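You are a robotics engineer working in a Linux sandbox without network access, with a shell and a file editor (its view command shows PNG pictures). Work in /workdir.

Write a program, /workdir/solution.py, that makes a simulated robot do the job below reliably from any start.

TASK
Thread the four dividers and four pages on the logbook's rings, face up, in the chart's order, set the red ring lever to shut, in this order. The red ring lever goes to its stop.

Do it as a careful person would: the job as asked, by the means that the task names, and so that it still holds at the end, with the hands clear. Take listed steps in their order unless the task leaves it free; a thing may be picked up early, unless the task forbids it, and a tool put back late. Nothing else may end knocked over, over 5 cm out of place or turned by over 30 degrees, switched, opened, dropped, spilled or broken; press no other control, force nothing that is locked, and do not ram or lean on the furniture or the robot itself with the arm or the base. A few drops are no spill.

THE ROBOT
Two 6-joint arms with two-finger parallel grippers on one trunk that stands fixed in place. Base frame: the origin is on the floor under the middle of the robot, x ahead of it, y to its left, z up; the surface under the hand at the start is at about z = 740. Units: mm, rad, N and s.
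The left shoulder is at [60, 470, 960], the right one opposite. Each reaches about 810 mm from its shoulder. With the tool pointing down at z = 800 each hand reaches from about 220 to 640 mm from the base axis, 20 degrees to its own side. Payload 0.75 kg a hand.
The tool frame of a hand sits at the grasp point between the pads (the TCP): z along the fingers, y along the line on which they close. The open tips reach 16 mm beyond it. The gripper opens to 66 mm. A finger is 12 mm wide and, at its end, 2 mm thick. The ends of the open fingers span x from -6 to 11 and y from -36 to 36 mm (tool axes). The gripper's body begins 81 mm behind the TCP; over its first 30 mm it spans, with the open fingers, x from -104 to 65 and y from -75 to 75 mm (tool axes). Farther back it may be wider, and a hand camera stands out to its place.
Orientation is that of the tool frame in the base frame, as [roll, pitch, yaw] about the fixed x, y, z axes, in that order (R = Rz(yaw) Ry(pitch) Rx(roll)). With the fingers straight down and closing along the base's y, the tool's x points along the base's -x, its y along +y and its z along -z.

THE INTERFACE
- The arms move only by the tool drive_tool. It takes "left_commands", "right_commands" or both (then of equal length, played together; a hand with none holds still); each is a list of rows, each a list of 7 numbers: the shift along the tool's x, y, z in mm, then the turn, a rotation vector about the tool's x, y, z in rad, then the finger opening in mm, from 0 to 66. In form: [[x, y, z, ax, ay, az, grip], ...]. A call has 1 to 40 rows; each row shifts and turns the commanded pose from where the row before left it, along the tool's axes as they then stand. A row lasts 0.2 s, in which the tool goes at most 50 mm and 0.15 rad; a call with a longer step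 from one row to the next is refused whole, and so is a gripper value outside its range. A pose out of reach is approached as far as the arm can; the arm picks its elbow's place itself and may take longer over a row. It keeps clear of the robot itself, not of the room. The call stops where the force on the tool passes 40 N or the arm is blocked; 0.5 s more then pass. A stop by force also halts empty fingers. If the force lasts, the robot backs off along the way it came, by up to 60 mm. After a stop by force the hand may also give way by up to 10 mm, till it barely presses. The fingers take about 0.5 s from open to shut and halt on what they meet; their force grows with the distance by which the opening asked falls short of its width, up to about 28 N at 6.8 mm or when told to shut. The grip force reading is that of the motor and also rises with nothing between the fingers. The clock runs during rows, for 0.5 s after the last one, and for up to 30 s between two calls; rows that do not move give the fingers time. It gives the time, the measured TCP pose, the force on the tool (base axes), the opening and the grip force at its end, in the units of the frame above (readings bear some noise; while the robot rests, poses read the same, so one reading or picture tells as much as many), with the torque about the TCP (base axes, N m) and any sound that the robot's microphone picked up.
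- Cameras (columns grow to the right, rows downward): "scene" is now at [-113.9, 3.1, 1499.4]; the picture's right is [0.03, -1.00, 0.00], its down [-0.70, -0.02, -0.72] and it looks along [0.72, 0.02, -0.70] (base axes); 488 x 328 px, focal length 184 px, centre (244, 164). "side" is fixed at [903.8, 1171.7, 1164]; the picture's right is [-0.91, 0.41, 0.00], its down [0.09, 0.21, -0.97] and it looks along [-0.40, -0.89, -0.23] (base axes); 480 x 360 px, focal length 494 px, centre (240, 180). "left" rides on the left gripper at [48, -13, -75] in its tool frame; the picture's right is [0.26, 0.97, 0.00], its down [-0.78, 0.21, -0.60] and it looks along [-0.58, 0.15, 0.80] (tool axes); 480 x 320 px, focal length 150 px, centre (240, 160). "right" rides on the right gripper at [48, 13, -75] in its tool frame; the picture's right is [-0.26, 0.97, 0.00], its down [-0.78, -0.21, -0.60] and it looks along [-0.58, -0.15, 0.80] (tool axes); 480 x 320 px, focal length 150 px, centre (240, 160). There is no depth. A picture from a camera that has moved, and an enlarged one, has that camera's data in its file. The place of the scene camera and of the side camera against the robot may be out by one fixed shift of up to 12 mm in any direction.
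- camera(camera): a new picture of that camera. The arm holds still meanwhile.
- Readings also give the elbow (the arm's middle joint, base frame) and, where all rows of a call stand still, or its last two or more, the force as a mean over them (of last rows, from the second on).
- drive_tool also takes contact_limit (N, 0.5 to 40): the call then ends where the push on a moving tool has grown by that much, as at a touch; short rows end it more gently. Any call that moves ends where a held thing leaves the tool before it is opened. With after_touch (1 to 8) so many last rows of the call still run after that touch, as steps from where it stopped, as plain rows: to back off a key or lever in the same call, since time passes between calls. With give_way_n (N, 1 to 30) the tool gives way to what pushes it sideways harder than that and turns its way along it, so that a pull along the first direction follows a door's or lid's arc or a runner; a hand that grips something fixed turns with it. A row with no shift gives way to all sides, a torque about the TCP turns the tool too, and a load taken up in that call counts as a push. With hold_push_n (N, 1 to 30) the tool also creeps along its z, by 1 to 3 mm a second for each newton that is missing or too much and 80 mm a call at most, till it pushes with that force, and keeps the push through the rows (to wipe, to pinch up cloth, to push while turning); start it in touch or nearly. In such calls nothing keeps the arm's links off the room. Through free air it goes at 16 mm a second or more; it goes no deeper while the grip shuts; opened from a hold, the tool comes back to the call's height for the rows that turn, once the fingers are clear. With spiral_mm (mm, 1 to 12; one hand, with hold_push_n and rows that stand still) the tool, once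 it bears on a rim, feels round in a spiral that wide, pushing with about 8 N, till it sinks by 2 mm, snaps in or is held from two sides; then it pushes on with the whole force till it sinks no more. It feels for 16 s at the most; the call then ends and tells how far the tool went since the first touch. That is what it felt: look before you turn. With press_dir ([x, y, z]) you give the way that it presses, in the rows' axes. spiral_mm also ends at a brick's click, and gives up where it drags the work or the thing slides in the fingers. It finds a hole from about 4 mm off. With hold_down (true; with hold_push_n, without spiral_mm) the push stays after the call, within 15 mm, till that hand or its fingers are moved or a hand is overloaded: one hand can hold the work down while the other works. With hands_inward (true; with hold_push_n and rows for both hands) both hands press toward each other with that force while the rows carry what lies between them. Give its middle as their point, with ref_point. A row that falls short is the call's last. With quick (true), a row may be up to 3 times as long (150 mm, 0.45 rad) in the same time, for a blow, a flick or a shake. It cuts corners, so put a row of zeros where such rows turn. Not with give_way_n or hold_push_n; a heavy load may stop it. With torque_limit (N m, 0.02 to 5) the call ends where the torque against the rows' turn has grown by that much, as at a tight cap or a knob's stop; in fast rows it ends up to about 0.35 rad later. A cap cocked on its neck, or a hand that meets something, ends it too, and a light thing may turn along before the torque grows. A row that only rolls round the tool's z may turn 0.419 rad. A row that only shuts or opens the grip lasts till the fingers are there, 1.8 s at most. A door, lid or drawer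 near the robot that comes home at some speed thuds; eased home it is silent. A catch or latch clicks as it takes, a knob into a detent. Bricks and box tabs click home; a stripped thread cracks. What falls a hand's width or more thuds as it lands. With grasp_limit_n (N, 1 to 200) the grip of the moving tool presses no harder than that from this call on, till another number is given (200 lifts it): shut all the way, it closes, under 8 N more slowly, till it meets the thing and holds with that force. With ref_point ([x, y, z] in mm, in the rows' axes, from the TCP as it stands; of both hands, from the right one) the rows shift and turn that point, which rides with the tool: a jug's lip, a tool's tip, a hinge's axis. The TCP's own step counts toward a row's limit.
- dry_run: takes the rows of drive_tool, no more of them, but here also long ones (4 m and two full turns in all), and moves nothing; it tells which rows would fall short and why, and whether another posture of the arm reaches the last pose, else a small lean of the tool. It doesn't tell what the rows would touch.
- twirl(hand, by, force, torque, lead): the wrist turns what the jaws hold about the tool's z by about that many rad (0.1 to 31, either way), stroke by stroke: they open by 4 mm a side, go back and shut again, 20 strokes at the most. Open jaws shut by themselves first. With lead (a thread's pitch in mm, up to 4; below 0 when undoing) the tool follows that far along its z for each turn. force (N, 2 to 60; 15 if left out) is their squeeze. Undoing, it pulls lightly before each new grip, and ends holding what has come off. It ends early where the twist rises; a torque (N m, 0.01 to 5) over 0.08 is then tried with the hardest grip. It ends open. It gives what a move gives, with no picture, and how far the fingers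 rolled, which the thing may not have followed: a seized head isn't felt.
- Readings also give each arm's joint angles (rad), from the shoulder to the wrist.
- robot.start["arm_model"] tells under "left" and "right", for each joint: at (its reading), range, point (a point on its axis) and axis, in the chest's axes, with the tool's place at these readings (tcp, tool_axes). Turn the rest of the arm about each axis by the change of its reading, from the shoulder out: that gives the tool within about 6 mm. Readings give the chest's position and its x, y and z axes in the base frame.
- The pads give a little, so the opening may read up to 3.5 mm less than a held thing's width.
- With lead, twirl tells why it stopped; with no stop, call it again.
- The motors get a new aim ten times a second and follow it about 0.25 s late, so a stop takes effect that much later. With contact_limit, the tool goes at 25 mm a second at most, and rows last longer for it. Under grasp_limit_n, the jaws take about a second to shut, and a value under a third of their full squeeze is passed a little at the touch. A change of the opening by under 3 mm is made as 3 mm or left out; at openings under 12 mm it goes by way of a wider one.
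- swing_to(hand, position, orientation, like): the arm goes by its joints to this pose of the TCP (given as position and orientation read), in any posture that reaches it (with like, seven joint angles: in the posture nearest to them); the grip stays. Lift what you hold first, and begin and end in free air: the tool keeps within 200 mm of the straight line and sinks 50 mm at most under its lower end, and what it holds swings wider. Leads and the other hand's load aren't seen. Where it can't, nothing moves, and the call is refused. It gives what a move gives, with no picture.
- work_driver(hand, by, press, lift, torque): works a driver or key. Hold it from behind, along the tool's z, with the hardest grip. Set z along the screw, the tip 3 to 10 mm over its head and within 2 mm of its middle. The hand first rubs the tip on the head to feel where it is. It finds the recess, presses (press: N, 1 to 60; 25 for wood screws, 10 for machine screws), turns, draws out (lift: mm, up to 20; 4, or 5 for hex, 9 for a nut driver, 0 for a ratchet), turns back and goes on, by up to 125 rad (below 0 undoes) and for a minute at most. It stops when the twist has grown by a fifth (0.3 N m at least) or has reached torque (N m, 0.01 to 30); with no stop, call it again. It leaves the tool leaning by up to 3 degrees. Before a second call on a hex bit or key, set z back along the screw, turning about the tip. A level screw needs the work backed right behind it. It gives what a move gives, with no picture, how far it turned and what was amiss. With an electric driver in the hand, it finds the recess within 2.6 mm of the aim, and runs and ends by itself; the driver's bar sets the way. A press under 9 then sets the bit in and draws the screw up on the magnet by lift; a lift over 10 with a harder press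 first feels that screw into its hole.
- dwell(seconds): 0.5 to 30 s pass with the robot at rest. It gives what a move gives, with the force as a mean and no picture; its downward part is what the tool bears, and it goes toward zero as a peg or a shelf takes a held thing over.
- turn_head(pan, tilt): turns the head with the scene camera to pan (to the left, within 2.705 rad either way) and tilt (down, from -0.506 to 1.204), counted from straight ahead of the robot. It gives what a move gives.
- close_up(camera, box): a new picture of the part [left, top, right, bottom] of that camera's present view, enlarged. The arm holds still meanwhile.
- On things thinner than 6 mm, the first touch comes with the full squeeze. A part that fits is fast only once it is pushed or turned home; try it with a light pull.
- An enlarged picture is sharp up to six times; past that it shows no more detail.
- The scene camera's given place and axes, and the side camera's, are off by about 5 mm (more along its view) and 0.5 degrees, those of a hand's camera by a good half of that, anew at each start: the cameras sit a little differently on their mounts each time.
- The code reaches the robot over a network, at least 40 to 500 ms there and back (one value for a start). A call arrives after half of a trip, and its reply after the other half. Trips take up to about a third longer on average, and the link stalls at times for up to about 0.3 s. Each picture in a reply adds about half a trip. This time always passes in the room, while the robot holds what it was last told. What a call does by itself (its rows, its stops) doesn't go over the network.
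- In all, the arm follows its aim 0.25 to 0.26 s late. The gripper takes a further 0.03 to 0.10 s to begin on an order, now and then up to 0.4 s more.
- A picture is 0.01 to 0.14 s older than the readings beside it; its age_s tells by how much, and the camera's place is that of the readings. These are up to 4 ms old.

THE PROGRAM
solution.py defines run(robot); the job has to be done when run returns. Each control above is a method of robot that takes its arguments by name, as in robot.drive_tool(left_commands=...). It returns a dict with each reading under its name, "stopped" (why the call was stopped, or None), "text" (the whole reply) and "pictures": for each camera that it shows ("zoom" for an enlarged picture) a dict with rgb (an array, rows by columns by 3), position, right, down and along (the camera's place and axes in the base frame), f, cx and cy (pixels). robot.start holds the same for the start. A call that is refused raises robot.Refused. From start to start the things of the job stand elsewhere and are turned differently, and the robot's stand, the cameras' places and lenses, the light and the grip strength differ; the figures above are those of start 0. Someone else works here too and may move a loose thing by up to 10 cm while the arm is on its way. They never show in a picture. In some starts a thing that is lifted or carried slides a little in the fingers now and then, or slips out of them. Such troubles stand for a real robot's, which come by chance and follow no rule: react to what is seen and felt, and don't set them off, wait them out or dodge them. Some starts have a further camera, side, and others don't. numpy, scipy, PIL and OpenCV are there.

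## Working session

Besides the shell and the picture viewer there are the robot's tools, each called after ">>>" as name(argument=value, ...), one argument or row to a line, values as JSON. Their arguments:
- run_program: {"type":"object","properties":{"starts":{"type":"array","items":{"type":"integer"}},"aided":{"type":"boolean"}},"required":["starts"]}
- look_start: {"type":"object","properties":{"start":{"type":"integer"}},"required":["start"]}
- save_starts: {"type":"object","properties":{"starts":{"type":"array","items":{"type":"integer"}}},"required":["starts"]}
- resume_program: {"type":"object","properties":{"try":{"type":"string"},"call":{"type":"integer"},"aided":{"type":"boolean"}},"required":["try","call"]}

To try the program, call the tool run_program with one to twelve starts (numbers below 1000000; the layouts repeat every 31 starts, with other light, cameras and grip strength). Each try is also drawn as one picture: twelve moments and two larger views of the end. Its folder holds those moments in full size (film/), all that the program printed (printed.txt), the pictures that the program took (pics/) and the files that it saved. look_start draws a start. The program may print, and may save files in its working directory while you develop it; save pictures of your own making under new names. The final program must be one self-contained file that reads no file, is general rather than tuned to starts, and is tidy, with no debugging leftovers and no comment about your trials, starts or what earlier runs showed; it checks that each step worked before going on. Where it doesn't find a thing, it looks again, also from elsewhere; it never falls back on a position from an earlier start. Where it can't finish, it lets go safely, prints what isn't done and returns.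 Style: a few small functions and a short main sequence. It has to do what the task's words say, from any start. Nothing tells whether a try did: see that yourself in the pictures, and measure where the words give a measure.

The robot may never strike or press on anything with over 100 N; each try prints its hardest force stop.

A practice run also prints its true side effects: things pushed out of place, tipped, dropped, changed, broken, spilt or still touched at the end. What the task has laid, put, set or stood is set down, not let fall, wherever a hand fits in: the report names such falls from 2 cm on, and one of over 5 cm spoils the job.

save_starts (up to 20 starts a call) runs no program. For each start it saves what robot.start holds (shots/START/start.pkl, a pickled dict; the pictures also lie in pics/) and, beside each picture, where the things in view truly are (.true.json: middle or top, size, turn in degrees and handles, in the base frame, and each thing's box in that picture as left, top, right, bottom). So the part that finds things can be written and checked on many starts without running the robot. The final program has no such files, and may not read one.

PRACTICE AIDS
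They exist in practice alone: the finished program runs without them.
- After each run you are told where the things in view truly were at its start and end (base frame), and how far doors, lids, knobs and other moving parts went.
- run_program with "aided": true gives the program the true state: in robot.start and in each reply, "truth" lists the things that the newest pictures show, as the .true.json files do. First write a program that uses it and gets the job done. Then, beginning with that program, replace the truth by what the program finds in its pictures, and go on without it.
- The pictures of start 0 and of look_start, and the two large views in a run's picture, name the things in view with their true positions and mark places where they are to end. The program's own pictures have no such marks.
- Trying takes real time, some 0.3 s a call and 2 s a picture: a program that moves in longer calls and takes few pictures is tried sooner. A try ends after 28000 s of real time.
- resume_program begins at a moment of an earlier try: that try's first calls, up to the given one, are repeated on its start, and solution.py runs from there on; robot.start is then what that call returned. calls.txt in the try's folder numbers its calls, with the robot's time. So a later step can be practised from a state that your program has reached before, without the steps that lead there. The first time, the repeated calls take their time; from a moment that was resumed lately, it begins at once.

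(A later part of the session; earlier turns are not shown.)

```bash
cd /workdir && cat src/e_job.py
```

```text
# ---------------------------------------------------------------- the job

HANGING = frame((360, 24, 935), turn([0, np.pi / 2, 0]))  # hung upright, even a page stays flat
RELEASE = 30  # the opening at which a sheet is let go
# The holes' way onto the posts, as (to the left, up) from their tips. A page is hooked on
# and drawn back a little, because it would buckle if it were pushed.
STROKE = {"divider": [(0, 6), (0, -13)], "page": [(3.7, 2.6), (-3, -3.7), (-4.5, -16)]}
PIVOT = np.array([-71, 32, 3.4])  # of the lever, in the binder's frame


def raised(pose, height):
    return frame((0, 0, height)) @ pose


def backed(pose, distance):
    return pose @ frame((0, 0, -distance))


def side_grip(arm, kind, x, depth, z=0, heading=90, pitch=0, roll=0):
    """A grip on the edge of a sheet that faces this arm, in the sheet's frame."""
    if arm.side == "left":
        return tool_at((x, LEFT_EDGE[kind] - depth, z), -heading, pitch, 180 - roll)
    return tool_at((x, depth - 98, z), heading, pitch, roll)


def park(arm):
    arm.opening = 66
    arm.swing(tool_at((330, 470 * arm.sign, 1030), 0, 90, -90))


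class Job:
    def __init__(self, robot):
        self.left, self.right = Arm(robot, "left"), Arm(robot, "right")
        self.scene, self.failures = Scene(robot), (Trouble, robot.Refused)
        self.places, self.blocks, self.order, self.tried = self.scene.places, [], [], []
        self.sheet, self.pile = None, 0  # the sheet in hand, and how many are filed, each 1 mm high

    def look_around(self):
        """Find everything, and read the order off the chart."""
        for arm in (self.left, self.right):
            arm.jaws(0)
            arm.empty_width = arm.width
            debug("empty", arm.width)
            park(arm)
        self.scene.survey()
        self.blocks = [box for colour in COLOURS for box in rack_boxes(self.places["page", colour])]
        self.order = self.scene.read_chart()

    def obstacles(self, but=None):
        """What a hand has to keep clear of; the overhanging edge of a page gives a little."""
        lying = [sheet_box(kind, raised(pose, -4 * (kind == "page")))
                 for (kind, colour), pose in self.places.items() if (kind, colour) not in (BINDER, but)]
        return FURNITURE + self.blocks + lying

    def choose_grip(self, arm, thing):
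        """The pinch on the sheet's overhanging corner that leaves most room, and its opening."""
        kind, sheet = thing[0], self.places[thing]
        corner = put(sheet @ side_grip(arm, kind, -85.5, 0), TIP)
        others = [box for box in self.obstacles(thing) if gap_to([corner], [box]) < 200]
        shapes = {opening: hand_points(arm.sign, opening) for opening in (26, 34, 42)}

        def rate(angles, inset, depth, sink, opening):
            grip = sheet @ side_grip(arm, kind, inset - 85.5, depth, -sink, *angles)
            fingers, body = (put(grip, points) for points in shapes[opening])
            room = min(9, 2 * gap_to(fingers, [sheet_box(kind, sheet)]), gap_to(fingers, others),
                       gap_to(np.r_[body, body - 25 * grip[:3, 2]], others) - 7)
            bite = (put(grip, TIP) - corner) @ grip[:3, 2]
            rating = room + .3 * inset + .7 * min(bite, 15 if kind == "page" else 13) + 8 * abs(grip[2, 1])
            return rating * (room > 2), angles, grip, opening

        details = list(product((8, 12), (12, 15, 18), (1, 4), shapes))
        choices = [max((rate(angles, *detail) for detail in details), key=itemgetter(0))
                   for angles in product(range(30, 91, 12), range(36, 61, 8), (0, 15, 30))]
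        choices.sort(key=lambda choice: 3 * self.tried.count((thing, choice[1])) - choice[0])
        for rating, angles, grip, opening in choices:
            astray = frame((-8, 0, -15)) @ grip
            if rating and arm.reaches(raised(backed(grip, 30), 70), backed(astray, 35), astray):
                debug("grip", thing, angles, opening, round(rating, 1))
                self.tried.append((thing, angles))
                return grip, opening
        raise Trouble("there is no room to take hold of it")

    def pick(self, thing):
        """Lift the sheet by a corner."""
        place = self.scene.locate(thing)
        arm = self.left if place[1, 3] > 0 else self.right
        grip, opening = self.choose_grip(arm, thing)
        arm.swing(raised(backed(grip, 30), 70))
        fix_hand(arm, self.scene)
        arm.opening = opening
        arm.go(raised(backed(grip, 30), 8))
        view = fix_hand(arm, self.scene)
        if not view or not lies_at(view, thing, place):
            raise Trouble("it is not where it was seen")
        for lower, back in ((5, 24), (4, 10), (0, 0)):  # the lower finger has to pass under the edge
            arm.settle(grip @ frame((0, lower * arm.sign, -back)), 1.5)
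        if span(arm.pose, grip) > 5:
            raise Trouble("the fingers do not get round its corner")
        pick_snap(self, arm, thing)  # debug
        if thing[0] == "page":  # lift the corner first, so that the slanting pinch does not crease it
            arm.jaws(8)
            pick_snap(self, arm, thing)  # debug
            arm.glide(raised(grip, 7) @ frame((0, -9 * arm.sign, 0)), pace=6)
            pick_snap(self, arm, thing)  # debug
        arm.jaws(0)
        pick_snap(self, arm, thing)  # debug
        if not arm.holds:
            raise Trouble("the fingers missed it")
        self.sheet = HeldSheet(thing, arm, self.places.pop(thing))
        arm.go(raised(grip, 40), frame((40, -30 * arm.sign, 1000 - place[2, 3])) @ grip, pace=20)

    def hand_over(self):
        """Pass the sheet to the other hand. That takes it near its foot, where there is most
        room beside the binder, but a page has to be threaded by the middle of its edge."""
        sheet, giver = self.sheet, self.sheet.arm
        taker = self.right if giver is self.left else self.left
        grip = side_grip(taker, sheet.thing[0], 0 if taker is self.right and sheet.thing[0] == "page" else -60, 20)
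        taker.opening = 56
        sheet.flatten()
        giver.swing(sheet.tool_for(HANGING))
        taker.swing(backed(HANGING @ grip, 65))
        fix_hand(giver, self.scene, sheet)
        fix_hand(taker, self.scene, sheet)
        sheet.locate(self.scene)
        if span(sheet.pose(), HANGING) > 30 and giver.reaches(sheet.tool_for(HANGING)):
            giver.go(sheet.tool_for(HANGING), pace=12)
            sheet.locate(self.scene)
        place = sheet.pose()
        taker.go(backed(place @ grip, 35), place @ grip, pace=15)
        taker.settle(place @ grip, 2, 2)
        taker.jaws(0)
        debug("width", giver.width, taker.width)
        if not taker.holds:
            raise Trouble("the other hand missed it")
        self.sheet = HeldSheet(sheet.thing, taker, place)
        giver.jaws(50)
        giver.go(backed(giver.pose, 60))

    def room_at(self, pose):
        """How far the open right hand would be from anything but the binder."""
        return gap_to(put(pose, np.concatenate(hand_points(self.right.sign, RELEASE))), self.obstacles())

    def first_clear(self, ways):
        """The first of these lists of poses that the right hand reaches with room to spare."""
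        for poses in ways:
            if all(self.room_at(pose) > 10 and self.right.posture(pose) is not None for pose in poses):
                debug("pitch", round(-np.degrees(np.arcsin(poses[0][2, 2]))))
                return poses
        raise Trouble("there is no room for the hand beside the binder")

    def watch_posts(self):
        """Put the left hand's camera where it sees the posts from the side, past its own fingers."""
        binder = self.places[BINDER]
        for distance, slope, heading in ((190, 45, 0), (200, 38, 15), (230, 33, 20), (270, 30, 25), (330, 28, 25)):
            eye = POSTS.mean(0) + distance * np.array([0, np.cos(np.radians(slope)), np.sin(np.radians(slope))])
            pose = binder @ tool_at(eye, heading - 90, slope + 10, -90) @ frame(TIP - self.left.mount[:3, 3])
            if self.left.reaches(pose):
                debug("watch", distance)
                self.left.opening = 66
                return self.left.swing(pose)
        raise Trouble("the left hand cannot get a view of the posts")

    def bring_to_posts(self):
        arm, sheet, binder = self.right, self.sheet, self.places[BINDER]
        above = binder @ tool_at((0, -5, 72), 90, 28, 0) @ frame(-sheet.drooping()[:3, 3])
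        arm.swing(raised(backed(above, 60), 40))
        self.watch_posts()
        if apart(binder, self.scene.locate(BINDER)) > 8:
            raise Trouble("the binder has been moved")
        fix_hand(self.left, self.scene, sheet)
        arm.go(above)
        sheet.held = sheet.drooping()
        fix_hand(arm, self.scene, sheet)

    def holes(self):
        """Where the sheet's holes are from the posts' tips, in the binder's axes."""
        holes = self.sheet.find_holes(self.scene, self.left)
        debug("holes", (put(inv(self.places[BINDER]), holes) - POSTS).ravel())
        return put(inv(self.places[BINDER]), holes) - POSTS

    def aligned(self, holes, spot, tilt=0):
        """The right hand's pose that brings these holes to a spot of the stroke."""
        binder, holes = self.places[BINDER], POSTS + holes
        turning = turn([-tilt, 0, 0]) @ swivel(holes[1] - holes[0], (1, 0, 0))
        move = frame(POSTS.mean(0) + (0, *spot), turning) @ frame(-holes.mean(0))
        return binder @ move @ inv(binder) @ self.right.pose

    def are_on(self, holes, depth):
        return self.sheet.seen_well and holes[:, 2].max() < -depth and abs(holes[:, :2]).max() < 3.8

    def stroke(self, first, *rest, depth):
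        """Line the holes up and put them over the posts. Tells whether both are on by that depth."""
        holes = self.holes()
        for _ in range(5):
            if (holes[:, 1:] < (-4, 2)).all(1).any():  # its edge is caught behind a post
                return False
            self.right.settle(self.aligned(holes, first), .8)
            holes = self.holes()
            if (abs(holes - (0, *first)) < (1.2, 1.3, 2)).all():
                break
        way = [self.aligned(holes, spot) for spot in rest]
        for _ in range(4):
            self.right.glide(*way)
            holes = self.holes()
            debug("HOLES", self.sheet.thing, _, holes.ravel(), round(rest[-1][1], 1))
            if self.are_on(holes, depth):
                return True
            way = [self.aligned(holes * (1, 1, 0), (-1, -2))]  # draws on a page that rests on the tips
            if self.sheet.thing[0] == "divider" or holes[:, 1].min() < -3.8 or self.room_at(*way) < 5:
                break
        return False

    def stays_on(self):
        """Loosen the pinch, so that the page springs back, and pinch it again if it has come off."""
        self.right.jaws(12)
        holes = self.holes()
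        debug("LOOSE", holes.ravel(), self.sheet.seen_well)
        if self.are_on(holes, 5):
            return True
        self.right.jaws(0)
        return False

    def thread(self):
        """Hold the sheet as flat as the room allows, and try the stroke from above."""
        sheet, kind, start = self.sheet, self.sheet.thing[0], self.right.pose
        first, *_, last = spots = STROKE[kind]
        for shortfall in (4, 5, 6, 8):
            holes, hanging_free = self.holes(), (sheet.held, sheet.bend)
            low, = self.first_clear([self.aligned(holes, last, tilt)] for tilt in np.arange(-.25, .3, .025))
            above = frame(self.places[BINDER][:3, 1:3] @ np.subtract(first, last)) @ raised(low, 12)
            self.right.go(raised(above, 20), pace=10)
            self.right.glide(above, pace=5)
            if kind == "divider":  # its stiff edge has to end just above the pile, so as not to drop on it
                depth = POSTS[0, 2] - self.pile - 1 + LEFT_EDGE[kind] * low[2, 2]
                if self.stroke(first, (0, -depth), depth=depth - shortfall):
                    return
            elif self.stroke(*spots, depth=4.5) and self.stays_on():
                return
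            self.right.glide(above, pace=5)
            self.right.go(start, pace=10)
            sheet.held, sheet.bend = hanging_free
        raise Trouble("its holes do not go onto the posts")

    def lay_down(self):
        """Let the threaded sheet's free edge down on the lower finger, and draw that out."""
        edge = -108 if self.sheet.thing == TAB_AT_FOOT else -98
        start, ends = (0, (0, -30, -60)) if self.sheet.thing[0] == "page" else (-60, (-60,))
        poses = self.first_clear(
            [raised(self.places[BINDER], self.pile) @ tool_at(tip, heading, pitch, 0) @ frame((0, RELEASE / 2, 0))
             for tip in (((start + x) / 2, edge + 13, z / 2 + 22), (x, edge + 5, z), (x, edge - 14, z))]
            for z, x, heading, pitch in product(range(13, 55, 5), ends, (90, 70, 50), range(30, 61, 3)))
        debug("lay", put(inv(self.places[BINDER]) @ poses[1], TIP - (0, RELEASE / 2, 0)) - (0, 0, self.pile))
        self.right.jaws(RELEASE)
        self.sheet = None
        self.right.glide(*poses, pace=7)
        self.right.go(raised(poses[-1], 50), raised(backed(poses[-1], 30), 110))

    def file(self, thing):
        if not self.sheet:
            self.pick(thing)
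        self.hand_over()
        if self.sheet.arm is self.left:
            self.hand_over()
        self.bring_to_posts()
        self.thread()
        self.lay_down()
        park(self.left)
        park(self.right)

    def is_filed(self, thing):
        if self.sheet:
            return False
        binder = self.scene.locate(BINDER)
        pose = self.scene.check(thing, raised(binder, self.pile + 1), .25)[0]
        return pose is not None and apart(pose, binder) < 7

    def lever_arc(self, binder):
        """An arm that can turn the lever up about its pivot, and its poses on the way.
        A binder that lies too far off for that is drawn a little nearer meanwhile."""
        for pull, pitch, arm in product((0, 40), range(60, 35, -4), (self.right, self.left)):
            grip = frame(-PIVOT) @ tool_at((-93.5, 32, 7), 0, pitch, -90)
            arc = [binder @ frame(PIVOT - (pull * share, 0, 0), turn([0, np.radians(44) * share, 0])) @ grip
                   for share in np.linspace(0, 1, 5)]
            if arm.reaches(raised(arc[0], 70), arc[0], raised(arc[-1], -10), backed(arc[-1], 25)):
                debug("lever pitch", pitch, arm.side, pull)
                return arm, arc
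        raise Trouble("the lever is out of reach")

    def shut_rings(self):
        """Take the lever by its sides and turn it up."""
        binder = self.scene.locate(BINDER)
        arm, arc = self.lever_arc(binder)
        arm.opening = RELEASE
        arm.swing(raised(arc[0], 70))
        fix_hand(arm, self.scene)
        arm.go(backed(raised(arc[0], 8), 22))
        view = fix_hand(arm, self.scene)
        if not view or not lies_at(view, BINDER, binder):
            raise Trouble("the binder is not where it was seen")
        arm.settle(arc[0], 1.2)
        arm.jaws(0)
        if arm.width < 10:
            raise Trouble("the fingers missed the lever")
        lever_snap(self, None)
        for pose in arc[1:]:
            arm.settle(pose, 1.5, 2)
            lever_snap(self, pose)
        arm.jaws(RELEASE)
        arm.glide(backed(arm.pose, 25), pace=6)
        arm.swing(raised(arc[0], 90))
        park(arm)

    def rings_are_shut(self):
        """The shut lever stands up, so there is no red where the open one's end lies."""
        end = put(self.scene.locate(BINDER), grid((-98, -93, 3), (29, 35, 3), (11, 11, 1)))
        view = self.scene.view(end[0], 6)
        debug("red", sample(coloured(view, "red"), view.pixel(end)[None]).mean())
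        return sample(coloured(view, "red"), view.pixel(end)[None]).mean() < .2

    def draw_back(self):
        """Get the hands clear after a step has failed; a sheet that is still held stays so."""
        if self.sheet and not self.sheet.arm.holds:
            self.sheet = None
        holder = self.sheet and self.sheet.arm
        for arm in sorted((self.left, self.right), key=lambda arm: arm is holder):
            arm.doubt += np.diag(arm.SPREAD / 8) ** 2
            with suppress(*self.failures):
                if arm is not holder and arm.opening == 0:
                    arm.jaws(RELEASE)
                clear = raised(arm.pose, 40) if arm is holder else backed(arm.pose, 40)
                arm.go(clear, raised(clear, max(0, 950 - clear[2, 3])), pace=15)
            with suppress(*self.failures):
                if arm is holder:
                    arm.swing(self.sheet.tool_for(HANGING))
                else:
                    park(arm)
                arm.anchor()

    def free_spot(self):
        """A pose in which the held sheet's far edge just rests on the table, clear of everything else."""
        arm = self.sheet.arm
        self.sheet.flatten()
        hand, edges = np.concatenate(hand_points(arm.sign, RELEASE)), put(inv(arm.pose), self.sheet.outline())
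        boxes = self.obstacles() + [rings_box(self.places[BINDER])]
        for pitch, x, y in product((15, 20, 25, 35, 45), (340, 410), range(-300, 251, 25)):
            spot = tool_at((x, y, 0), -90 * arm.sign, pitch, 90 + 90 * arm.sign)
            spot = raised(spot, TABLE + self.pile + 5 - put(spot, edges)[:, 2].min())
            room = min(gap_to(put(spot, edges), boxes), gap_to(put(spot, hand), boxes) - 15)
            if room > 2 and arm.reaches(raised(spot, 140), spot):
                return spot
        raise Trouble("there is no free spot")

    def put_aside(self):
        """Set down a sheet that cannot be filed."""
        with suppress(*self.failures):
            spot = self.free_spot()
            self.sheet.arm.swing(raised(spot, 140))
            self.sheet.arm.go(spot, pace=10)
            self.sheet = None
        self.draw_back()

    def give_up(self, trouble):
        if self.sheet:
            self.put_aside()
        undone = [f"the {colour} {kind}" for kind, colour in (self.order or SHEETS)[self.pile:]]
        print(f"Stopped, because {trouble}. Not done:", ", ".join(undone + ["the ring lever."]))

    def achieve(self, action, done, tries=5):
        """Try the action till it is seen to be done."""
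        for _ in range(tries):
            try:
                action()
            except self.failures as trouble:
                print("A step was broken off, because", trouble)
                debug("TROUBLE", trouble)
                self.draw_back()
            if done():
                return
        raise Trouble("a step failed again and again")


def run(robot):
    job = Job(robot)
    try:
        job.achieve(job.look_around, lambda: job.order)
        for thing in job.order:
            job.achieve(lambda: job.file(thing), lambda: job.is_filed(thing))
            job.pile += 1
        job.achieve(job.shut_rings, job.rings_are_shut)
        print("All eight sheets are on the rings, and the rings are shut.")
    except job.failures as trouble:
        job.give_up(trouble)
```

```bash
cd /workdir && cat src/c_see.py src/d_room.py
```

```text
# ---------------------------------------------------------------- seeing

# hue, its play and the least saturation
HUES = {"red": (4, 13, .4), "yellow": (49, 10, .55), "green": (132, 30, .27), "blue": (217, 25, .3)}


def coloured(view, colour):
    hue, richness, light = cv2.split(cv2.cvtColor(view.rgb / 255, cv2.COLOR_RGB2HSV))
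    middle, play, least = HUES[colour]
    return view.free * (abs((hue - middle + 180) % 360 - 180) < play) * (richness > least) * (light > .15)


def has_colour(view, thing, poses):
    """For each pose, whether the picture has the thing's colour where it belongs."""
    if thing == BINDER:
        return np.ones(len(poses), bool)
    mask = cv2.dilate(coloured(view, thing[1]), np.ones((5, 5)))

    def filled(x0, x1):
        spots = grid((x0, x1, 2), (-80, -20, 4), (0, 0, 1), (1, 1, 1)) @ np.transpose(poses, (0, 2, 1))
        return sample(mask, view.pixel(spots[..., :3])).mean(1) > .6

    return filled(56, 68) & ~filled(-60, 0) if thing[0] == "page" else filled(-60, 0)


def blobs(view, colour):
    mask = cv2.morphologyEx(coloured(view, colour).astype(np.uint8), cv2.MORPH_CLOSE, np.ones((3, 3)))
    found = cv2.findContours(mask, cv2.RETR_EXTERNAL, cv2.CHAIN_APPROX_NONE)[0]
    return [blob[:, 0] for blob in sorted(found, key=cv2.contourArea, reverse=True) if len(blob) > 15]


def box_around(view, point, zoom):
    half = view.size / zoom / 2
    middle = np.clip(view.pixel(point), half, view.size - half)
    return np.r_[middle - half, middle + half].tolist()


def apart(first, second):
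    """How far a sheet's holes are at one pose from where they are at the other."""
    return norm((put(first, HOLES) - put(second, HOLES))[:, :2], axis=1).max()


def fit_lying(view, thing, guess):
    """How much shows of a lying thing's least visible kind of edge near the guess, and at which pose."""
    fit = seek(lambda x: [(view, inv(guess @ flat(*x)) @ view.pose, OUTLINE[thing])],
               (8, 8, .08), 2000, (5, 3, 2, 2))
    kinds = np.unique(abs(OUTLINE[thing][:, 3:]), axis=0, return_inverse=True)[1].ravel()
    expected = np.maximum(np.bincount(kinds, fit.seen), np.bincount(kinds) / 2)
    return (np.bincount(kinds, fit.hit) / expected).min(), guess @ flat(*fit.x)


def likely_places(view, thing):
    """The two best poses for the thing in a picture of the whole table."""
    spots = grid((220, 700, 41), (-600, 600, 101), (-.6, .6, 13))
    guesses = np.tile(flat(0, 0, 0, LEVEL[thing[0]]), (len(spots), 1, 1))
    guesses[:, :2, 3], guesses[:, :3, :3] = spots[:, :2], Rotation.from_rotvec(spots * (0, 0, 1)).as_matrix()
    batches = [some[has_colour(view, thing, some)] for some in np.array_split(guesses, 20)]
    scores = [showing(view, inv(some) @ view.pose, OUTLINE[thing][::4]) if len(some) else [] for some in batches]
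    best = np.concatenate(batches)[np.concatenate(scores).argsort()[-6:]]
    fits = [fit_lying(view, thing, guess) for guess in best]
    return [pose for _, pose in sorted(fits, key=itemgetter(0), reverse=True)[:2]]


def lies_at(view, thing, pose):
    fit = Fit(lambda x: [(view, view.pose, placed(pose @ flat(*x), OUTLINE[thing]))], (5, 5, .05), (5, 3, 2))
    debug("target", round(fit.share, 2), fit.x)
    return fit.share > .65 and apart(pose, pose @ flat(*fit.x)) < 5


class Scene:
    """The scene camera, and the places of the things as it has seen them."""

    TILT = .87

    def __init__(self, robot):
        self.robot, self.correction, self.places = robot, np.eye(4), {}
        robot.turn_head(pan=0, tilt=self.TILT)
        self.whole = View(robot.camera(camera="scene")["pictures"]["scene"])

    def view(self, point, zoom):
        reply = self.robot.close_up(camera="scene", box=box_around(self.whole, point, zoom))
        view = View(reply["pictures"]["zoom"])
        view.pose = view.pose @ self.correction
        return view

    def edges(self):
        return np.concatenate([placed(pose, OUTLINE[thing]) for thing, pose in self.places.items()])

    def check(self, thing, guess, least=.6):
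        """The thing's pose if it lies near the guess, else None; and the picture."""
        view = self.view(put(guess, OUTLINE[thing][:, :3].mean(0)), 5)
        share, pose = fit_lying(view, thing, guess)
        debug("check", thing, round(share, 2), twist_of(inv(guess) @ pose)[[0, 1, 5]] * [1, 1, 57], show=[(view, view.pose, placed(pose, OUTLINE[thing]))])
        return (pose if share > least and has_colour(view, thing, [pose]).all() else None), view

    def overview(self, pan):
        self.robot.turn_head(pan=pan, tilt=self.TILT)
        view = self.view((430, 0, TABLE), 1.5)
        self.robot.turn_head(pan=0, tilt=self.TILT)
        return view

    def find(self, thing, overviews=(), least=.6):
        """Seek the thing in these pictures, then in new ones with the head turned this way and that."""
        for overview in chain(overviews, map(self.overview, (0, .4, -.4))):
            for guess in likely_places(overview, thing):
                pose, view = self.check(thing, guess, least)
                if pose is not None:
                    self.places[thing] = pose
                    return view
        raise Trouble(f"the {thing[1]} {thing[0]} is not to be seen")

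    def locate(self, thing):
        """Look where the thing is now: where it was, or else anywhere."""
        pose = self.check(thing, self.places[thing])[0] if thing in self.places else None
        if pose is None:
            self.find(thing)
        else:
            self.places[thing] = pose
        return self.places[thing]

    def survey(self):
        """Find everything. Outlines fit only loosely till the camera's pose is corrected."""
        overview, views = self.overview(0), {}
        for things in (SHEETS, [BINDER]):
            views.update({thing: self.find(thing, [overview], .3) for thing in things})
            self.true_up(views)

    def true_up(self, views):
        """Correct the camera's pose by the things' known sizes and heights, given a view of each."""
        def poses(x):
            return {thing: self.places[thing] @ flat(*move) for thing, move in zip(views, x[6:].reshape(-1, 3))}

        fit = Fit(lambda x: [(views[thing], views[thing].pose @ step(x), placed(pose, OUTLINE[thing]))
                             for thing, pose in poses(x).items()],
                  [7] * 3 + [.008] * 3 + [30, 30, .1] * len(views), (5, 3, 2, 2))
        self.places.update(poses(fit.x))
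        self.correction = self.correction @ step(fit.x)
        for view in views.values():
            view.pose = view.pose @ step(fit.x)
        debug("survey", twist_of(self.correction) * [1, 1, 1, 57, 57, 57], fit.share)

    def read_chart(self):
        """The chart shows two rows of four: dividers in full colour, pages by their headers."""
        view = self.view((780, 30, TABLE + 130), 2.2)
        for thing, pose in self.places.items():
            view.hide(put(pose, OUTLINE[thing][:, :3]), 1)
        paper = (view.rgb.min(2) > .75 * view.rgb.max(2)) & (view.rgb.min(2) > 90)
        spots = {}
        for colour in COLOURS:
            drawn = []
            for blob in blobs(view, colour):
                inside = cv2.fillConvexPoly(np.zeros(paper.shape, np.uint8), cv2.convexHull(blob), 1)
                around = cv2.dilate(inside, np.ones((9, 9))) > cv2.dilate(inside, np.ones((5, 5)))
                if paper[around].mean() > .85 and view.free[around].all():
                    drawn.append((blob[:, 0].mean(), blob[:, 1].min()))
            spots.update(zip((("divider", colour), ("page", colour)), drawn))
        if len(spots) < len(SHEETS):
            raise Trouble("the chart cannot be read")
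        rows = sorted(spots, key=lambda thing: spots[thing][1])
        return sorted(rows[:4], key=spots.get) + sorted(rows[4:], key=spots.get)


def hand_view(arm, point=None):
    """A picture from the hand's camera with its fingers left out, enlarged about the point if given."""
    if point is None:
        view = View(arm.robot.camera(camera=arm.side)["pictures"][arm.side])
    else:
        arm.whole.pose = arm.pose @ arm.mount
        view = View(arm.robot.close_up(camera=arm.side, box=box_around(arm.whole, point, 2))["pictures"]["zoom"])
    arm.read(view.pose @ inv(arm.given_mount))
    view.pose = arm.pose @ arm.mount
    fingers = put(arm.pose, hand_points(arm.sign, arm.width)[0])
    view.hide(fingers[::2])
    view.hide(fingers[1::2])
    return view


def fix_hand(arm, scene, sheet=None):
    """Find where the hand truly is from the things that its camera sees past the held sheet.
    Gives the picture, or None if it does not match them."""
    view, loads = hand_view(arm), arm.loads(arm.q)
    view.free[cv2.dilate(view.rgb.max(2), np.ones((9, 9))) < 70] = 0
    if sheet:
        view.hide(sheet.outline(), 10)
    play, edges = np.linalg.cholesky(arm.doubt + np.diag(arm.DRIFT ** 2)), scene.edges()
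    fit = seek(lambda x: [(view, arm.true_at(arm.q, arm.errors + play @ x, loads) @ arm.mount, edges)],
               np.ones(len(play)))
    pose = arm.true_at(arm.q, arm.errors + play @ fit.x)  # debug
    debug("fix", arm.side, twist_of(inv(arm.pose) @ pose) * [1, 1, 1, 57, 57, 57], round(norm(fit.x), 1), fit.hit.sum(), fit.seen.sum(), show=[(view, pose @ arm.mount, scene.edges())])
    if fit.hit.sum() < (100 if sheet else 25) or norm(fit.x) > 10 * fit.share - 3:
        return None
    arm.errors, arm.doubt = arm.errors + play @ fit.x, play @ fit.covariance @ play.T
    view.pose = arm.pose @ arm.mount
    return view


def fit_hole(views, middle, rim):
    shifts = grid(*[(-6, 6, 9)] * 3)
    poses = inv([middle @ frame(shift) for shift in shifts])
    start = shifts[sum(showing(view, poses @ view.pose, rim) for view in views).argmax()]
    return Fit(lambda x: [(view, view.pose, placed(middle @ frame(x), rim)) for view in views],
               [4] * 3, (3, 2, 2), start)


class HeldSheet:
    """A sheet pinched by one hand, which has just shut on it where it was at this pose."""

    def __init__(self, thing, arm, pose):
        self.thing, self.arm, self.seen_well = thing, arm, False
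        self.held = inv(arm.pose @ frame(TIP)) @ pose  # seen from the fingertips
        self.flatten()

    def flatten(self):
        """Take it to lie flat in the plane between the pads."""
        self.held = frame(axes=swivel(self.held[:3, 2], (0, -self.arm.sign, 0))) @ self.held
        self.held[1, 3], self.bend = 0, np.zeros(6)

    def pose(self):
        return self.arm.pose @ frame(TIP) @ self.held

    def tool_for(self, pose):
        return pose @ inv(frame(TIP) @ self.held)

    def drooping(self):
        """How it sits in the right hand's fingers when it is held out flat."""
        return frame(axes=turn([.28 * (self.thing[0] == "page"), 0, 0])) @ self.held

    def bent(self, rows, more=0):
        """The rows with their points moved as the sheet is bent. They sag and draw in a little;
        a page whose ends sag droops less as a whole, and one that twists also leans."""
        bend, out = self.bend + more, rows[:, :2] + (0, 44)
        u, v = (out / (85, 54)).T
        wings = 1.5 * np.hypot(u, .4) - .6
        sag = np.c_[wings, u * v, v * v, wings * v, u ** 3, wings - u * u] @ bend
        out = out * (1 - .6 * sag ** 2 / (out ** 2).sum(1))[:, None]
        points = np.c_[out + (0, 34), sag] @ turn([.0105 * bend[0], .014 * bend[1], 0]) - (0, 78, 0)
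        return np.c_[points, rows[:, 3:]]

    def outline(self):
        return put(self.pose(), self.bent(OUTLINE[self.thing][:, :3]))

    def fit_to(self, views, edges, spread, count, least):
        """Find how it has slid and turned in the fingers (six numbers) and how it is bent (six)."""
        fingertips, pose = self.arm.pose @ frame(TIP), self.pose()

        def slipped(x):
            return frame(fingertips[:3, 3]) @ step(x) @ frame(-fingertips[:3, 3]) @ pose

        def model(x):
            back, shape = inv(slipped(x)), self.bent(edges, x[6:])
            return [(view, back @ view.pose, shape) for view in views]

        fit = seek(model, spread * (1 if self.thing[0] == "page" else np.repeat((1, .5, .01), (3, 3, 6))), count)
        debug("sheet", fit.x * np.repeat([1, 57, 1], [3, 3, 6]), round(fit.share, 2), show=model(fit.x))
        if fit.share < least:
            raise Trouble("it is not to be seen in the fingers")
        self.held, self.bend = inv(fingertips) @ slipped(fit.x), self.bend + fit.x[6:]
        return fit.share

    def locate(self, scene):
        """Find the hanging sheet, seen from behind, as a patch of the colour that its middle has."""
        view = scene.view(put(self.pose(), (0, -44, 0)), 3)
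        middle = view.pixel(put(self.pose(), grid((-50, 10, 5), (-70, -20, 5), (0, 0, 1))))
        unlike = norm(view.rgb - np.median(sample(view.rgb, middle[None])[0], 0), axis=2)
        view.rgb = np.dstack([120 - 120 * np.exp(-unlike / 80)] * 3)
        edges = punched(edge_box(-85, 85, -97.5, LEFT_EDGE[self.thing[0]] - .5, "white"), hole_rim("white"))
        self.fit_to([view], edges, np.array([.7, 6, 6, .25, .08, .25] + [1.5] * 6), 12000, .62)

    def find_holes(self, scene, watcher):
        """Where the two holes are, as the scene camera and the other hand's camera see them.
        The binder's place is brought up to date as well."""
        binder, kind = scene.places[BINDER], self.thing[0]
        views = [scene.view(put(binder, (10, 0, 30)), 6), hand_view(watcher, put(binder, (0, 15, 25)))]
        behind = deepcopy(views)
        for view in behind:
            view.hide(self.outline(), 8)
        fit = seek(lambda x: [(view, inv(binder @ flat(*x[:3])) @ view.pose @ step(x[3:] * k), OUTLINE[BINDER])
                              for k, view in enumerate(behind)],
                   [5, 5, .03] + [1] * 3 + [.005] * 3, 1000, (7, 4, 2, 2))
        if fit.share < .7:
            raise Trouble("the binder is not where it was seen")
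        scene.places[BINDER], views[1].pose = binder @ flat(*fit.x[:3]), views[1].pose @ step(fit.x[3:])
        debug("binder", fit.x[:6], round(fit.share, 2))
        rim = hole_rim("white" if kind == "page" else self.thing[1])
        edges = punched(OUTLINE[self.thing], rim[::2])
        share = self.fit_to(views, edges, np.array([3, 3, 3, .1, .06, .04, 9, 5, 3, 3, 4, 6]), 4000, .45)
        middles = [self.pose() @ frame(middle) for middle in self.bent(HOLES)]
        fits = [fit_hole(views, middle, rim) for middle in middles]
        debug("rims", np.ravel([f.x for f in fits]), [f.hit.reshape(2, -1).sum(1).tolist() for f in fits])
        plain = [fit.hit.reshape(2, -1).sum(1).min() > 5 and norm(fit.x) < 18 * (1 - share) + 1 for fit in fits]
        self.seen_well = share > .7 or all(plain)
        return np.array([put(middle, fit.x * seen) for middle, fit, seen in zip(middles, fits, plain)])

# ---------------------------------------------------------------- keeping clear

def hand_points(sign, opening):
    """Points all over the fingers and the gripper's body, in the tool frame."""
    across, out, back, side = grid((0, 1, 5), (0, 1, 5), (0, 1, 20), (-1, 1, 2)).T
    back = 96 * back ** 1.5
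    x0, x1 = np.maximum(-2 - .37 * back, -28), np.minimum(8 + .2 * back, 23)
    y0, y1 = np.minimum(.1 * back, 5), np.minimum(2 + .44 * back, 26)
    fingers = np.c_[x0 + (x1 - x0) * across, side * (opening / 2 + y0 + (y1 - y0) * out), 16 - back]
    rail = grid((-22, 18, 4), (-75, 75, 25), (-105, -80, 3))
    camera = grid((40, 65, 2), (-10, 10, 3), (-97, -77, 3)) - (0, 14 * sign, 0)
    bracket = grid((-112, 18, 8), (-24, 24, 3), (-140, -100, 3))
    wrist = grid((-30, 30, 3), (-30, 30, 3), (-230, -140, 5))
    return fingers, np.r_[rail, camera, bracket, wrist]


def gap_to(points, boxes):
    """The least distance of the points from boxes given as (pose, low corner, high corner)."""
    gaps = []
    for pose, low, high in boxes:
        local = put(inv(pose), points)
        out = np.maximum(low - local, local - high)
        gaps.append((norm(np.maximum(out, 0), axis=1) + np.minimum(out.max(1), 0)).min())
    return min(gaps)


def sheet_box(kind, pose):
    return (pose, (-86, -98, -1), (86, 10, 0)) if kind == "page" else (pose, (-86, -98, -2), (86, 20, 0))


def rings_box(binder):
    return binder, (-100, -10, 0), (70, 60, 55)


def rack_boxes(page):
    """The wooden block under a page, the one for the divider behind it, and their base."""
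    return [(page, (-63.5, -117, -22), (95, 19, -1)), (page, (141, -117, -22), (263, 19, 23)),
            (page, (95, -117, -22), (141, 19, -14))]


FURNITURE = [(np.eye(4), (190, -900, 0), (1200, 900, TABLE)), (np.eye(4), (-300, -560, 0), (180, 560, 833))]
```

```bash
cd /workdir && cat dev/mk.sh dev/e12.py dev/levmove.py dev/state.py dev/final.py dev/z.py; ls runs/042_start516011 runs/042_start516011/film; sed -n 570,610p runs/042_start516011/calls.txt | cut -c1-260
```

```text
#!/bin/sh
# mk.sh experiment.py [extra line]
cd /workdir; cat src/[a-y]*.py dev/harness.py $1 > solution.py; echo "$2" >> solution.py; python3 -m py_compile solution.py
SNAP = False
def lever_snap(job, goal):
    r = job.left.robot; B = job.places[BINDER]
    r.camera(camera='right')
    if r.truth: debug('lever', put(inv(B) @ job.right.pose, TIP), job.right.force, r.truth['red ring lever'].get('now'), r.truth['logbook binder']['centre'], r.truth['logbook binder']['yaw'])
exp = main_run
exec(open('dev/load.py').read())
def line(T):
    b=T['logbook binder']; out=f"{T['red ring lever']['now']:5.1f} B{np.array(b['centre']).astype(int)} y{b['yaw']:.0f} t{b.get('tilt')} |"
    for c in ('blue','green','yellow','red'):
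        for k in ('divider','page'):
            t=T.get(tname((k,c)))
            out+=' -' if t is None else ' '+','.join(f'{v:.0f}' for v in np.subtract(t['centre'],b['centre'])[:2])
    return out
if __name__=='__main__':
  for run in sorted(glob.glob('runs/'+sys.argv[1]+'*')):
    L=[int(l.split()[0]) for l in open(run+'/dbg.txt') if ' lever pitch' in l]
    s,log=pickle.load(open(run+'/log.pkl','rb')); print(run); last=None
    for i in range(L[0],len(log)):
        T={t['name']:t for t in log[i][2].get('truth',[])}
        if 'red ring lever' in T and 'logbook binder' in T:
            l=line(T)
            if l!=last: print(i+1,l,log[i][2].get('right_force'),log[i][2].get('right_width'))
            last=l
# state.py RUN CALL : the job's state after that call, as a snippet for a resumed experiment
__import__('sys').argv[0]='x'
exec(open('/workdir/dev/replay.py').read())
import base64,zlib
def debug(*a,**k): pass
def lever_snap(job,g): job.left.robot.camera(camera='right')
start,log=load(sys.argv[1]); N=int(sys.argv[2]); R=Fake(start,log[:N])
LAST=[]
_h=HeldSheet.__init__
def hi(s,*a): _h(s,*a); LAST.append(s)
HeldSheet.__init__=hi
try: main_run(R)
except EOFError: pass
assert R.i==N
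job=JOB[0]
for a in (job.left,job.right):
    last=[k[a.side+'_commands'] for n,k,r in log[:N] if n=='drive_tool' and a.side+'_commands' in k][-1]; a.opening=last[-1][6]
if not job.sheet and LAST and LAST[-1].arm.opening==0: job.sheet=LAST[-1]
def plain(o): return {k:v for k,v in vars(o).items() if k not in ('robot','whole','arm','left','right','scene','sheet')}
def small(v): return {k:x for k,x in vars(v).items() if k not in ('rgb','free')}
d=[plain(job),job.sheet and (plain(job.sheet),job.sheet.arm.side)]+[(plain(o),small(o.whole)) for o in (job.left,job.right,job.scene)]
open(f'dev/st_{sys.argv[1]}_{N}.py','w').write(f'''
def restore(robot):
    import base64, zlib
    d = pickle.loads(zlib.decompress(base64.b64decode({base64.b64encode(zlib.compress(pickle.dumps(d)))!r})))
    def make(cls, v, **k):
        o = cls.__new__(cls); vars(o).update(v, **k); return o
    L, R, S = [make(c, v, robot=robot, whole=make(View, w)) for c, (v, w) in zip((Arm, Arm, Scene), d[2:])]
    job = make(Job, d[0], left=L, right=R, scene=S, sheet=d[1] and make(HeldSheet, d[1][0], arm=L if d[1][1] == 'left' else R))
    JOB.append(job); return job
''')
import glob,re,sys
text=''.join(open(f).read() for f in sorted(glob.glob('/workdir/src/[a-y]*.py')))
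lines=[l for l in text.split('\n') if not re.match(r'\s*(debug|lever_snap|pick_snap)\(',l) and not l.endswith('# debug')]
out='\n'.join(lines)
assert 'debug' not in out and 'snap' not in out and 'LOG' not in out
compile(out,'solution.py','exec')
open(sys.argv[1] if len(sys.argv)>1 else '/workdir/solution.py','w').write(out)
print(len(lines),'lines; longest',max(map(len,lines)))
# z.py RUN cols scale calls... : enlarged pictures of a final-file run
import sys,cv2,numpy as np; sys.path.insert(0,'dev')
from pics import index
from mont import mont
calls,zc,zs=index(sys.argv[1]); ns=[int(a) for a in sys.argv[4:]]
mont([(255*(cv2.imread(zs[zc.index(n)])/255.)**.8).astype(np.uint8) for n in ns],'/tmp/a.png',int(sys.argv[2]),float(sys.argv[3]),list(map(str,ns)))
runs/042_start516011:
calls.txt
film
film.png
pics
printed.txt
solution.py

runs/042_start516011/film:
00_0s.png
01_29s.png
02_65s.png
03_104s.png
04_153s.png
05_216s.png
06_305s.png
07_421s.png
08_585s.png
09_683s.png
10_804s.png
11_915s.png
570 857.2 s close_up
571 859.6 s drive_tool
572 859.7 s close_up
573 859.8 s close_up
574 862.4 s drive_tool
575 869.0 s drive_tool
576 870.6 s drive_tool
577 874.0 s drive_tool
578 876.5 s drive_tool
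579 876.6 s close_up
580 876.9 s close_up
581 877.1 s close_up
582 878.5 s dry_run
583 882.8 s drive_tool
584 882.9 s camera
585 884.4 s drive_tool
586 884.5 s camera
587 887.0 s drive_tool
588 888.4 s drive_tool
589 889.8 s drive_tool
590 891.0 s drive_tool
591 893.9 s drive_tool
592 896.7 s drive_tool
593 898.1 s drive_tool
594 900.7 s drive_tool
595 903.4 s drive_tool
596 904.8 s drive_tool
597 906.0 s drive_tool
598 908.1 s drive_tool
599 910.3 s drive_tool
600 914.7 s drive_tool
601 914.7 s close_up
602 915.0 s close_up
```

```bash
cd /workdir && cat > solution.py <<'EOF'
def run(robot):
    r = robot.camera(camera="scene")
    for t in r.get("truth", []):
        print(t["name"], t.get("centre"), t.get("yaw"), t.get("tilt"), t.get("now"))
    robot.camera(camera="right")
    print({k: v for k, v in robot.start.items() if k.startswith("right")})
EOF
```

```text
(no output)
```

>>> resume_program(
  try="042_start516011",
  call=590,
  aided=true,
)

```text
start 516011: the program ran to its end; ended at 891 s after 2 calls; force stops 0; side effects: logbook lever is still touched; picture: runs/043_start516011/film.png
truly, at the start (base frame, mm): blue divider middle [553.0, 269.0, 786.0], turned -97.0 degrees; shut down page middle [380.0, -254.0, 762.0], its own corners [[294.0, -204.0, 761.0], [294.0, -312.0, 762.0], [465.0, -312.0, 762.0], [465.0, -204.0, 762.0]], 100% lying open; green divider middle [547.0, -413.0, 786.0], turned -90.0 degrees; cameras page middle [380.0, 436.0, 762.0], its own corners [[295.0, 486.0, 761.0], [295.0, 378.0, 761.0], [466.0, 378.0, 762.0], [466.0, 486.0, 762.0]], 100% lying open; yellow divider middle [545.0, 444.0, 786.0], turned -85.0 degrees; batteries page middle [380.0, -388.0, 762.0], its own corners [[294.0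, -338.0, 761.0], [294.0, -446.0, 761.0], [465.0, -446.0, 762.0], [465.0, -338.0, 762.0]], 100% lying open; red divider middle [568.0, -250.0, 786.0], turned -90.0 degrees; start up page middle [380.0, 302.0, 762.0], its own corners [[295.0, 352.0, 761.0], [295.0, 244.0, 761.0], [466.0, 244.0, 762.0], [466.0, 352.0, 762.0]], 100% lying open; logbook binder middle [516.0, -63.0, 756.0], turned -89.0 degrees; red ring lever middle [429.0, 0.0, 751.0], turned to 45.0 degrees (shut 0.0, open 45.0); logbook front cover middle [514.0, 142.0, 741.0], turned to -0.0 degrees (shut 90.0, open 0.0); logbook ring bow middle [515.0, 14.0, 774.0], turned to 45.0 degrees (shut 0.0, open 45.0); logbook spine middle [515.0, 40.0, 741.0], turned to -0.0 degrees (shut 90.0, open 0.0)
truly, at the end (base frame, mm): blue divider middle [515.0, -70.0, 744.0], turned -92.0 degrees; shut down page middle [516.0, -74.0, 745.0], its own corners [[430.0, -25.0, 745.0], [432.0, -133.0, 745.0], [603.0, -130.0, 745.0], [601.0, -22.0, 745.0]], 100% lying open; green divider middle [519.0, -69.0, 746.0], turned -89.0 degrees; cameras page middle [517.0, -66.0, 747.0], its own corners [[432.0, -15.0, 747.0], [431.0, -123.0, 747.0], [602.0, -124.0, 747.0], [603.0, -16.0, 747.0]], 100% lying open; yellow divider middle [520.0, -69.0, 748.0], turned -89.0 degrees; batteries page middle [517.0, -67.0, 749.0], its own corners [[432.0, -15.0, 749.0], [430.0, -123.0, 749.0], [601.0, -126.0, 748.0], [603.0, -18.0, 749.0]], 100% lying open; red divider middle [518.0, -72.0, 750.0], turned -90.0 degrees; start up page middle [520.0, -66.0, 751.0], its own corners [[433.0, -18.0, 751.0], [436.0, -126.0, 750.0], [607.0, -121.0, 750.0], [604.0, -13.0, 751.0]], 100% lying open; logbook binder middle [518.0, -58.0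, 756.0], turned -90.0 degrees; red ring lever middle [431.0, 6.0, 751.0], turned to 45.0 degrees (shut 0.0, open 45.0); logbook ring bow middle [517.0, 19.0, 774.0], turned to 45.0 degrees (shut 0.0, open 45.0); logbook spine middle [517.0, 45.0, 742.0], turned to -0.0 degrees (shut 90.0, open 0.0); logbook front cover middle [517.0, 147.0, 742.0], turned to 0.0 degrees (shut 90.0, open 0.0); filing chart middle [769.0, -56.0, 873.0], turned -91.0 degrees
truly, parts that move: red ring lever turns from 0 (shut) to 45 (open) degrees: 45 at the start, 45 to 45 on the way, 45 at the end; logbook front cover turns from 90 (shut) to 0 (open) degrees: -0 at the start, -0 to -0 on the way, 0 at the end; logbook ring bow turns from 0 (shut) to 45 (open) degrees: 45 at the start, 45 to 45 on the way, 45 at the end; logbook spine turns from 90 (shut) to 0 (open) degrees: -0 at the start, -0 to -0 on the way, -0 at the end; hole punch lever turns from 0 (shut) to 16 (open) degrees: -0 at the start, -0 to -0 on the way, -0 at the end
blue divider [515.0, -70.0, 744.0] -92.0 0 None
shut down page [516.0, -74.0, 745.0] None None None
green divider [519.0, -69.0, 746.0] -89.0 0 None
cameras page [517.0, -66.0, 747.0] None None None
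yellow divider [520.0, -69.0, 748.0] -89.0 0 None
batteries page [517.0, -67.0, 749.0] None None None
red divider [518.0, -72.0, 750.0] -90.0 0 None
start up page [520.0, -66.0, 751.0] None None None
logbook binder [518.0, -58.0, 756.0] -90.0 0 None
red ring lever [431.0, 6.0, 751.0] None None 45.0
logbook ring bow [517.0, 19.0, 774.0] None None 45.0
logbook spine [517.0, 45.0, 742.0] None None -0.0
logbook front cover [517.0, 147.0, 742.0] None None 0.0
filing chart [769.0, -56.0, 873.0] -91.0 0 None
{'right_position': [408.3, 1.7, 758.6], 'right_orientation': [3.07, 0.758, 3.107], 'right_force': [0.8, 0.9, -0.4], 'right_mean force': [0.55, 0.81, -0.28], 'right_ft_torque': [0.04, -0.01, 0.13], 'right_width': 17.0, 'right_gripper_force': 30.5, 'right_joint angles': [1.143, 0.927, 0.0, 1.328, -1.038, 0.778, 1.883], 'right_elbow': [173.9, -219.0, 1093.0], "right joints allow a turn about the tool's z of": [1.047, -4.887]}
```

```bash
cd /workdir && ls runs/043_start516011/pics | tail; ls runs/042_start516011/pics | grep right | tail -4; cat dev/mont.py dev/harness.py dev/load.py dev/replay.py
```

```text
646_scene.json
646_scene.png
647_right.json
647_right.png
638_right.json
638_right.png
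640_right.json
640_right.png
import sys,cv2,numpy as np
def mont(ims,out,cols=3,scale=1.0,labels=None):
    h=max(i.shape[0] for i in ims); w=max(i.shape[1] for i in ims)
    ims=[np.pad(i,((0,h-i.shape[0]),(0,w-i.shape[1]),(0,0))) for i in ims]
    ims=[cv2.resize(i,None,fx=scale,fy=scale,interpolation=cv2.INTER_CUBIC if scale>1 else cv2.INTER_AREA) for i in ims]
    if labels:
        for i,l in zip(ims,labels): cv2.putText(i,l,(3,14),0,0.5,(255,0,255),1)
    while len(ims)%cols: ims.append(ims[0]*0)
    cv2.imwrite(out,np.vstack([np.hstack(ims[i:i+cols]) for i in range(0,len(ims),cols)]))
if __name__=='__main__':
    fs=sys.argv[4:]
    mont([cv2.imread(f) for f in fs],sys.argv[1],int(sys.argv[2]),float(sys.argv[3]),[f.split('/')[-1][:-4] for f in fs])

# ---- dev harness
import pickle, time, os, traceback
np.set_printoptions(precision=1, suppress=True, linewidth=200)
LOG = []
PAGE_NAMES = {'shut down page': 'blue', 'cameras page': 'green', 'batteries page': 'yellow', 'start up page': 'red'}
def draw_fit(v, T, E, k=2, gam=.7):
    im = cv2.resize((255*(v.rgb[..., ::-1]/255.)**gam).astype(np.uint8), None, fx=k, fy=k, interpolation=cv2.INTER_CUBIC)
    im[cv2.resize(v.free, im.shape[1::-1]) < .5, 0] = 120
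    g, U, n, seen = match_edges(v, T, E, 2)
    for u, a, w in zip(v.pixel(E[:, :3], T), g, U):
        if abs(u).max() < 2000: cv2.circle(im, tuple(int(t) for t in np.round(u*k*16-8)), 18, (0, 255, 0) if a and np.linalg.norm(u-w) < 1.2 else (255, 0, 255), -1, cv2.LINE_AA, 4)
    return im
QUIET = set()
DBG = []
def debug(*a, show=None):
    if a[0] in QUIET: return
    DBG.append(' '.join(map(str, (len(LOG),) + a)))
    for i, part in enumerate(show or []):
        cv2.imwrite(f'fit{len(LOG):03d}_{a[0]}_{i}.jpg', draw_fit(*part))
class Spy:
    def __init__(s, robot):
        s._r = robot; s.start = robot.start; s.Refused = robot.Refused; s.truth = {t['name']: t for t in robot.start.get('truth', [])}
    def __getattr__(s, name):
        def f(**k):
            r = getattr(s._r, name)(**k); LOG.append((name, k, r))
            s.truth.update({t['name']: t for t in r.get('truth', [])})
            if r['stopped']: print(len(LOG), 'STOPPED', r['stopped'])
            for line in r['text'].split('\n'):
                if 'sound' in line or 'heard' in line: print(len(LOG), line)
            return r
        return f
def true_places(truth):
    P = {}
    for n, t in truth.items():
        if n in PAGE_NAMES:
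            c = np.array(t['own_corners']); d = c[3]+c[2]-c[0]-c[1]; a = np.arctan2(d[1], d[0])
            P['page', PAGE_NAMES[n]] = flat(*c.mean(0)[:2], a, LEVEL['page']) @ frame((0, 44, 0))
        elif 'divider' in n:
            P['divider', n.split()[0]] = flat(*t['centre'][:2], np.radians(t['yaw']+90), LEVEL['divider']) @ frame((0, 44, 0))
        elif 'binder' in n:
            P[BINDER] = flat(*t['centre'][:2], np.radians(t['yaw']+90), LEVEL['binder']) @ frame((0, 32, 0))
    return P
def dzoom(robot, cam, p, k):
    v = View(robot.camera(camera=cam)['pictures'][cam]) if cam != 'side' or 'side' not in robot.start['pictures'] else View(robot.start['pictures']['side'])
    h = v.size/k/2; u = np.clip(v.pixel(p), h, v.size-h)
    return View(robot.close_up(camera=cam, box=[*map(float, u-h), *map(float, u+h)])['pictures']['zoom'])
main_run = run
def run(robot):
    robot = Spy(robot)
    try: exp(robot)
    except Trouble as t: print(len(LOG), 'TROUBLE', t, traceback.extract_tb(t.__traceback__)[2].name)
    except Exception: traceback.print_exc(-2, file=__import__('sys').stdout)
    finally: open('dbg.txt', 'w').write('\n'.join(DBG)+'\n'); pickle.dump(TRACK, open('track.pkl', 'wb')); pickle.dump((robot.start, LOG), open('log.pkl', 'wb'))
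def tname(th): return {v: k for k, v in PAGE_NAMES.items()}[th[1]] if th[0] == 'page' else th[1]+' divider'
SNAP = True
def snap(job, th, S=None):
    if not SNAP: return
    r = job.robot; t = r.truth[tname(th)]; p = np.array(t['centre'])
    v = job.scene.view(p, 4.5)
    if 'side' in r.start['pictures']: dzoom(r, 'side', p, 3.5)
    t = r.truth[tname(th)]
    debug('snap', th, np.array(t.get('own_corners', t['centre'])).astype(int).tolist(), t.get('yaw'), t.get('tilt'), 'w', job.left.width, job.right.width, show=None if S is None else [(v, v.pose, placed(S, OUTLINE[th]))])

def lever_snap(job, goal):
    r = job.robot; B = job.places[BINDER]; p = put(B, (-80, 32, 20))
    job.scene.view(p, 6)
    if 'side' in r.start['pictures']: dzoom(r, 'side', p, 6)
    r.camera(camera='right')
    debug('lever', put(inv(B) @ job.right.pose, TIP - (0, 33, 0)), job.right.force, r.truth['red ring lever'].get('now'), r.truth['logbook binder']['centre'], r.truth['logbook binder']['yaw'])
TRACK = []; JOB = []
_play = Arm.play
def play(self, postures, **k):
    try: _play(self, postures, **k)
    finally: TRACK.append((len(LOG), self.side, self.pose, self.opening, self.errors.copy(), dict(JOB[0].places) if JOB and hasattr(JOB[0], 'places') else {}))
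Arm.play = play
_init = Job.__init__
def init(self, robot): _init(self, robot); JOB.append(self)
Job.__init__ = init
def pick_snap(job, arm, th): pass

def yaw_of(pose): return np.arctan2(pose[1, 0], pose[0, 0])
def _ray(self, pixels): return np.insert((np.asarray(pixels, float) - self.centre) / self.f, 2, 1, axis=-1) @ self.pose[:3, :3].T
def _on_level(self, pixels, z):
    ray = self.ray(pixels); return self.pose[:3, 3] + ray * (z - self.pose[2, 3]) / ray[..., 2:]
View.ray, View.on_level = _ray, _on_level
import sys,pickle,glob; sys.path.insert(0,'dev')
for f in sorted(glob.glob('src/[a-y]*.py')): exec(compile(open(f).read(),f,'exec'))
exec(open('dev/harness.py').read())
from mont import mont
def load(r): return pickle.load(open(sorted(glob.glob('runs/'+r+'*'))[-1]+'/log.pkl','rb'))
def pic(log,i): return View(list(log[i-1][2]['pictures'].values())[0])
def unpack(t):
    v=View.__new__(View); v.rgb,v.pose,v.f,v.centre=t; v.size=np.array(v.rgb.shape[1::-1]); v.free=np.ones(v.rgb.shape[:2],np.float32); return v
def debug(*a,show=None): print(*a)
# replay.py RUN : rerun the current src on a logged run, and save the state before each find_holes / locate
exec(open('/workdir/dev/load.py').read())
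import copy
class Fake:
    Refused=KeyError
    def __init__(s,start,log): s.start,s.log,s.i,s.truth=start,log,0,{}
    def __getattr__(s,name):
        if name.startswith('__'): raise AttributeError
        def f(**k):
            if s.i>=len(s.log): raise EOFError
            n,kk,r=s.log[s.i]; s.i+=1
            if n!=name: print('diverged',s.i,n,name); raise EOFError
            return r
        return f
    def __deepcopy__(s,memo): return None
if __name__=='__main__' and sys.argv[0].endswith('replay.py'):
    def debug(*a,**k): pass
    def lever_snap(job,g): job.left.robot.camera(camera='right')
    S=[]
    def wrap(name):
        old=getattr(HeldSheet,name)
        def f(self,*a):
            c=copy.deepcopy((self,)+a)
            for o in (c[0].arm,)+c[1:]: o.whole.rgb=o.whole.free=None
            S.append((name,R.i,c)); return old(self,*a)
        setattr(HeldSheet,name,f)
    wrap('find_holes'); wrap('locate')
    R=Fake(*load(sys.argv[1]))
    try: main_run(R)
    except EOFError: pass
    os.makedirs('cases',exist_ok=True)
    pickle.dump([(n,i,c,R.log[i:i+2]) for n,i,c in S],open(f'cases/{sys.argv[1]}.pkl','wb')); print(sys.argv[1],len(S),R.i,len(R.log))
```

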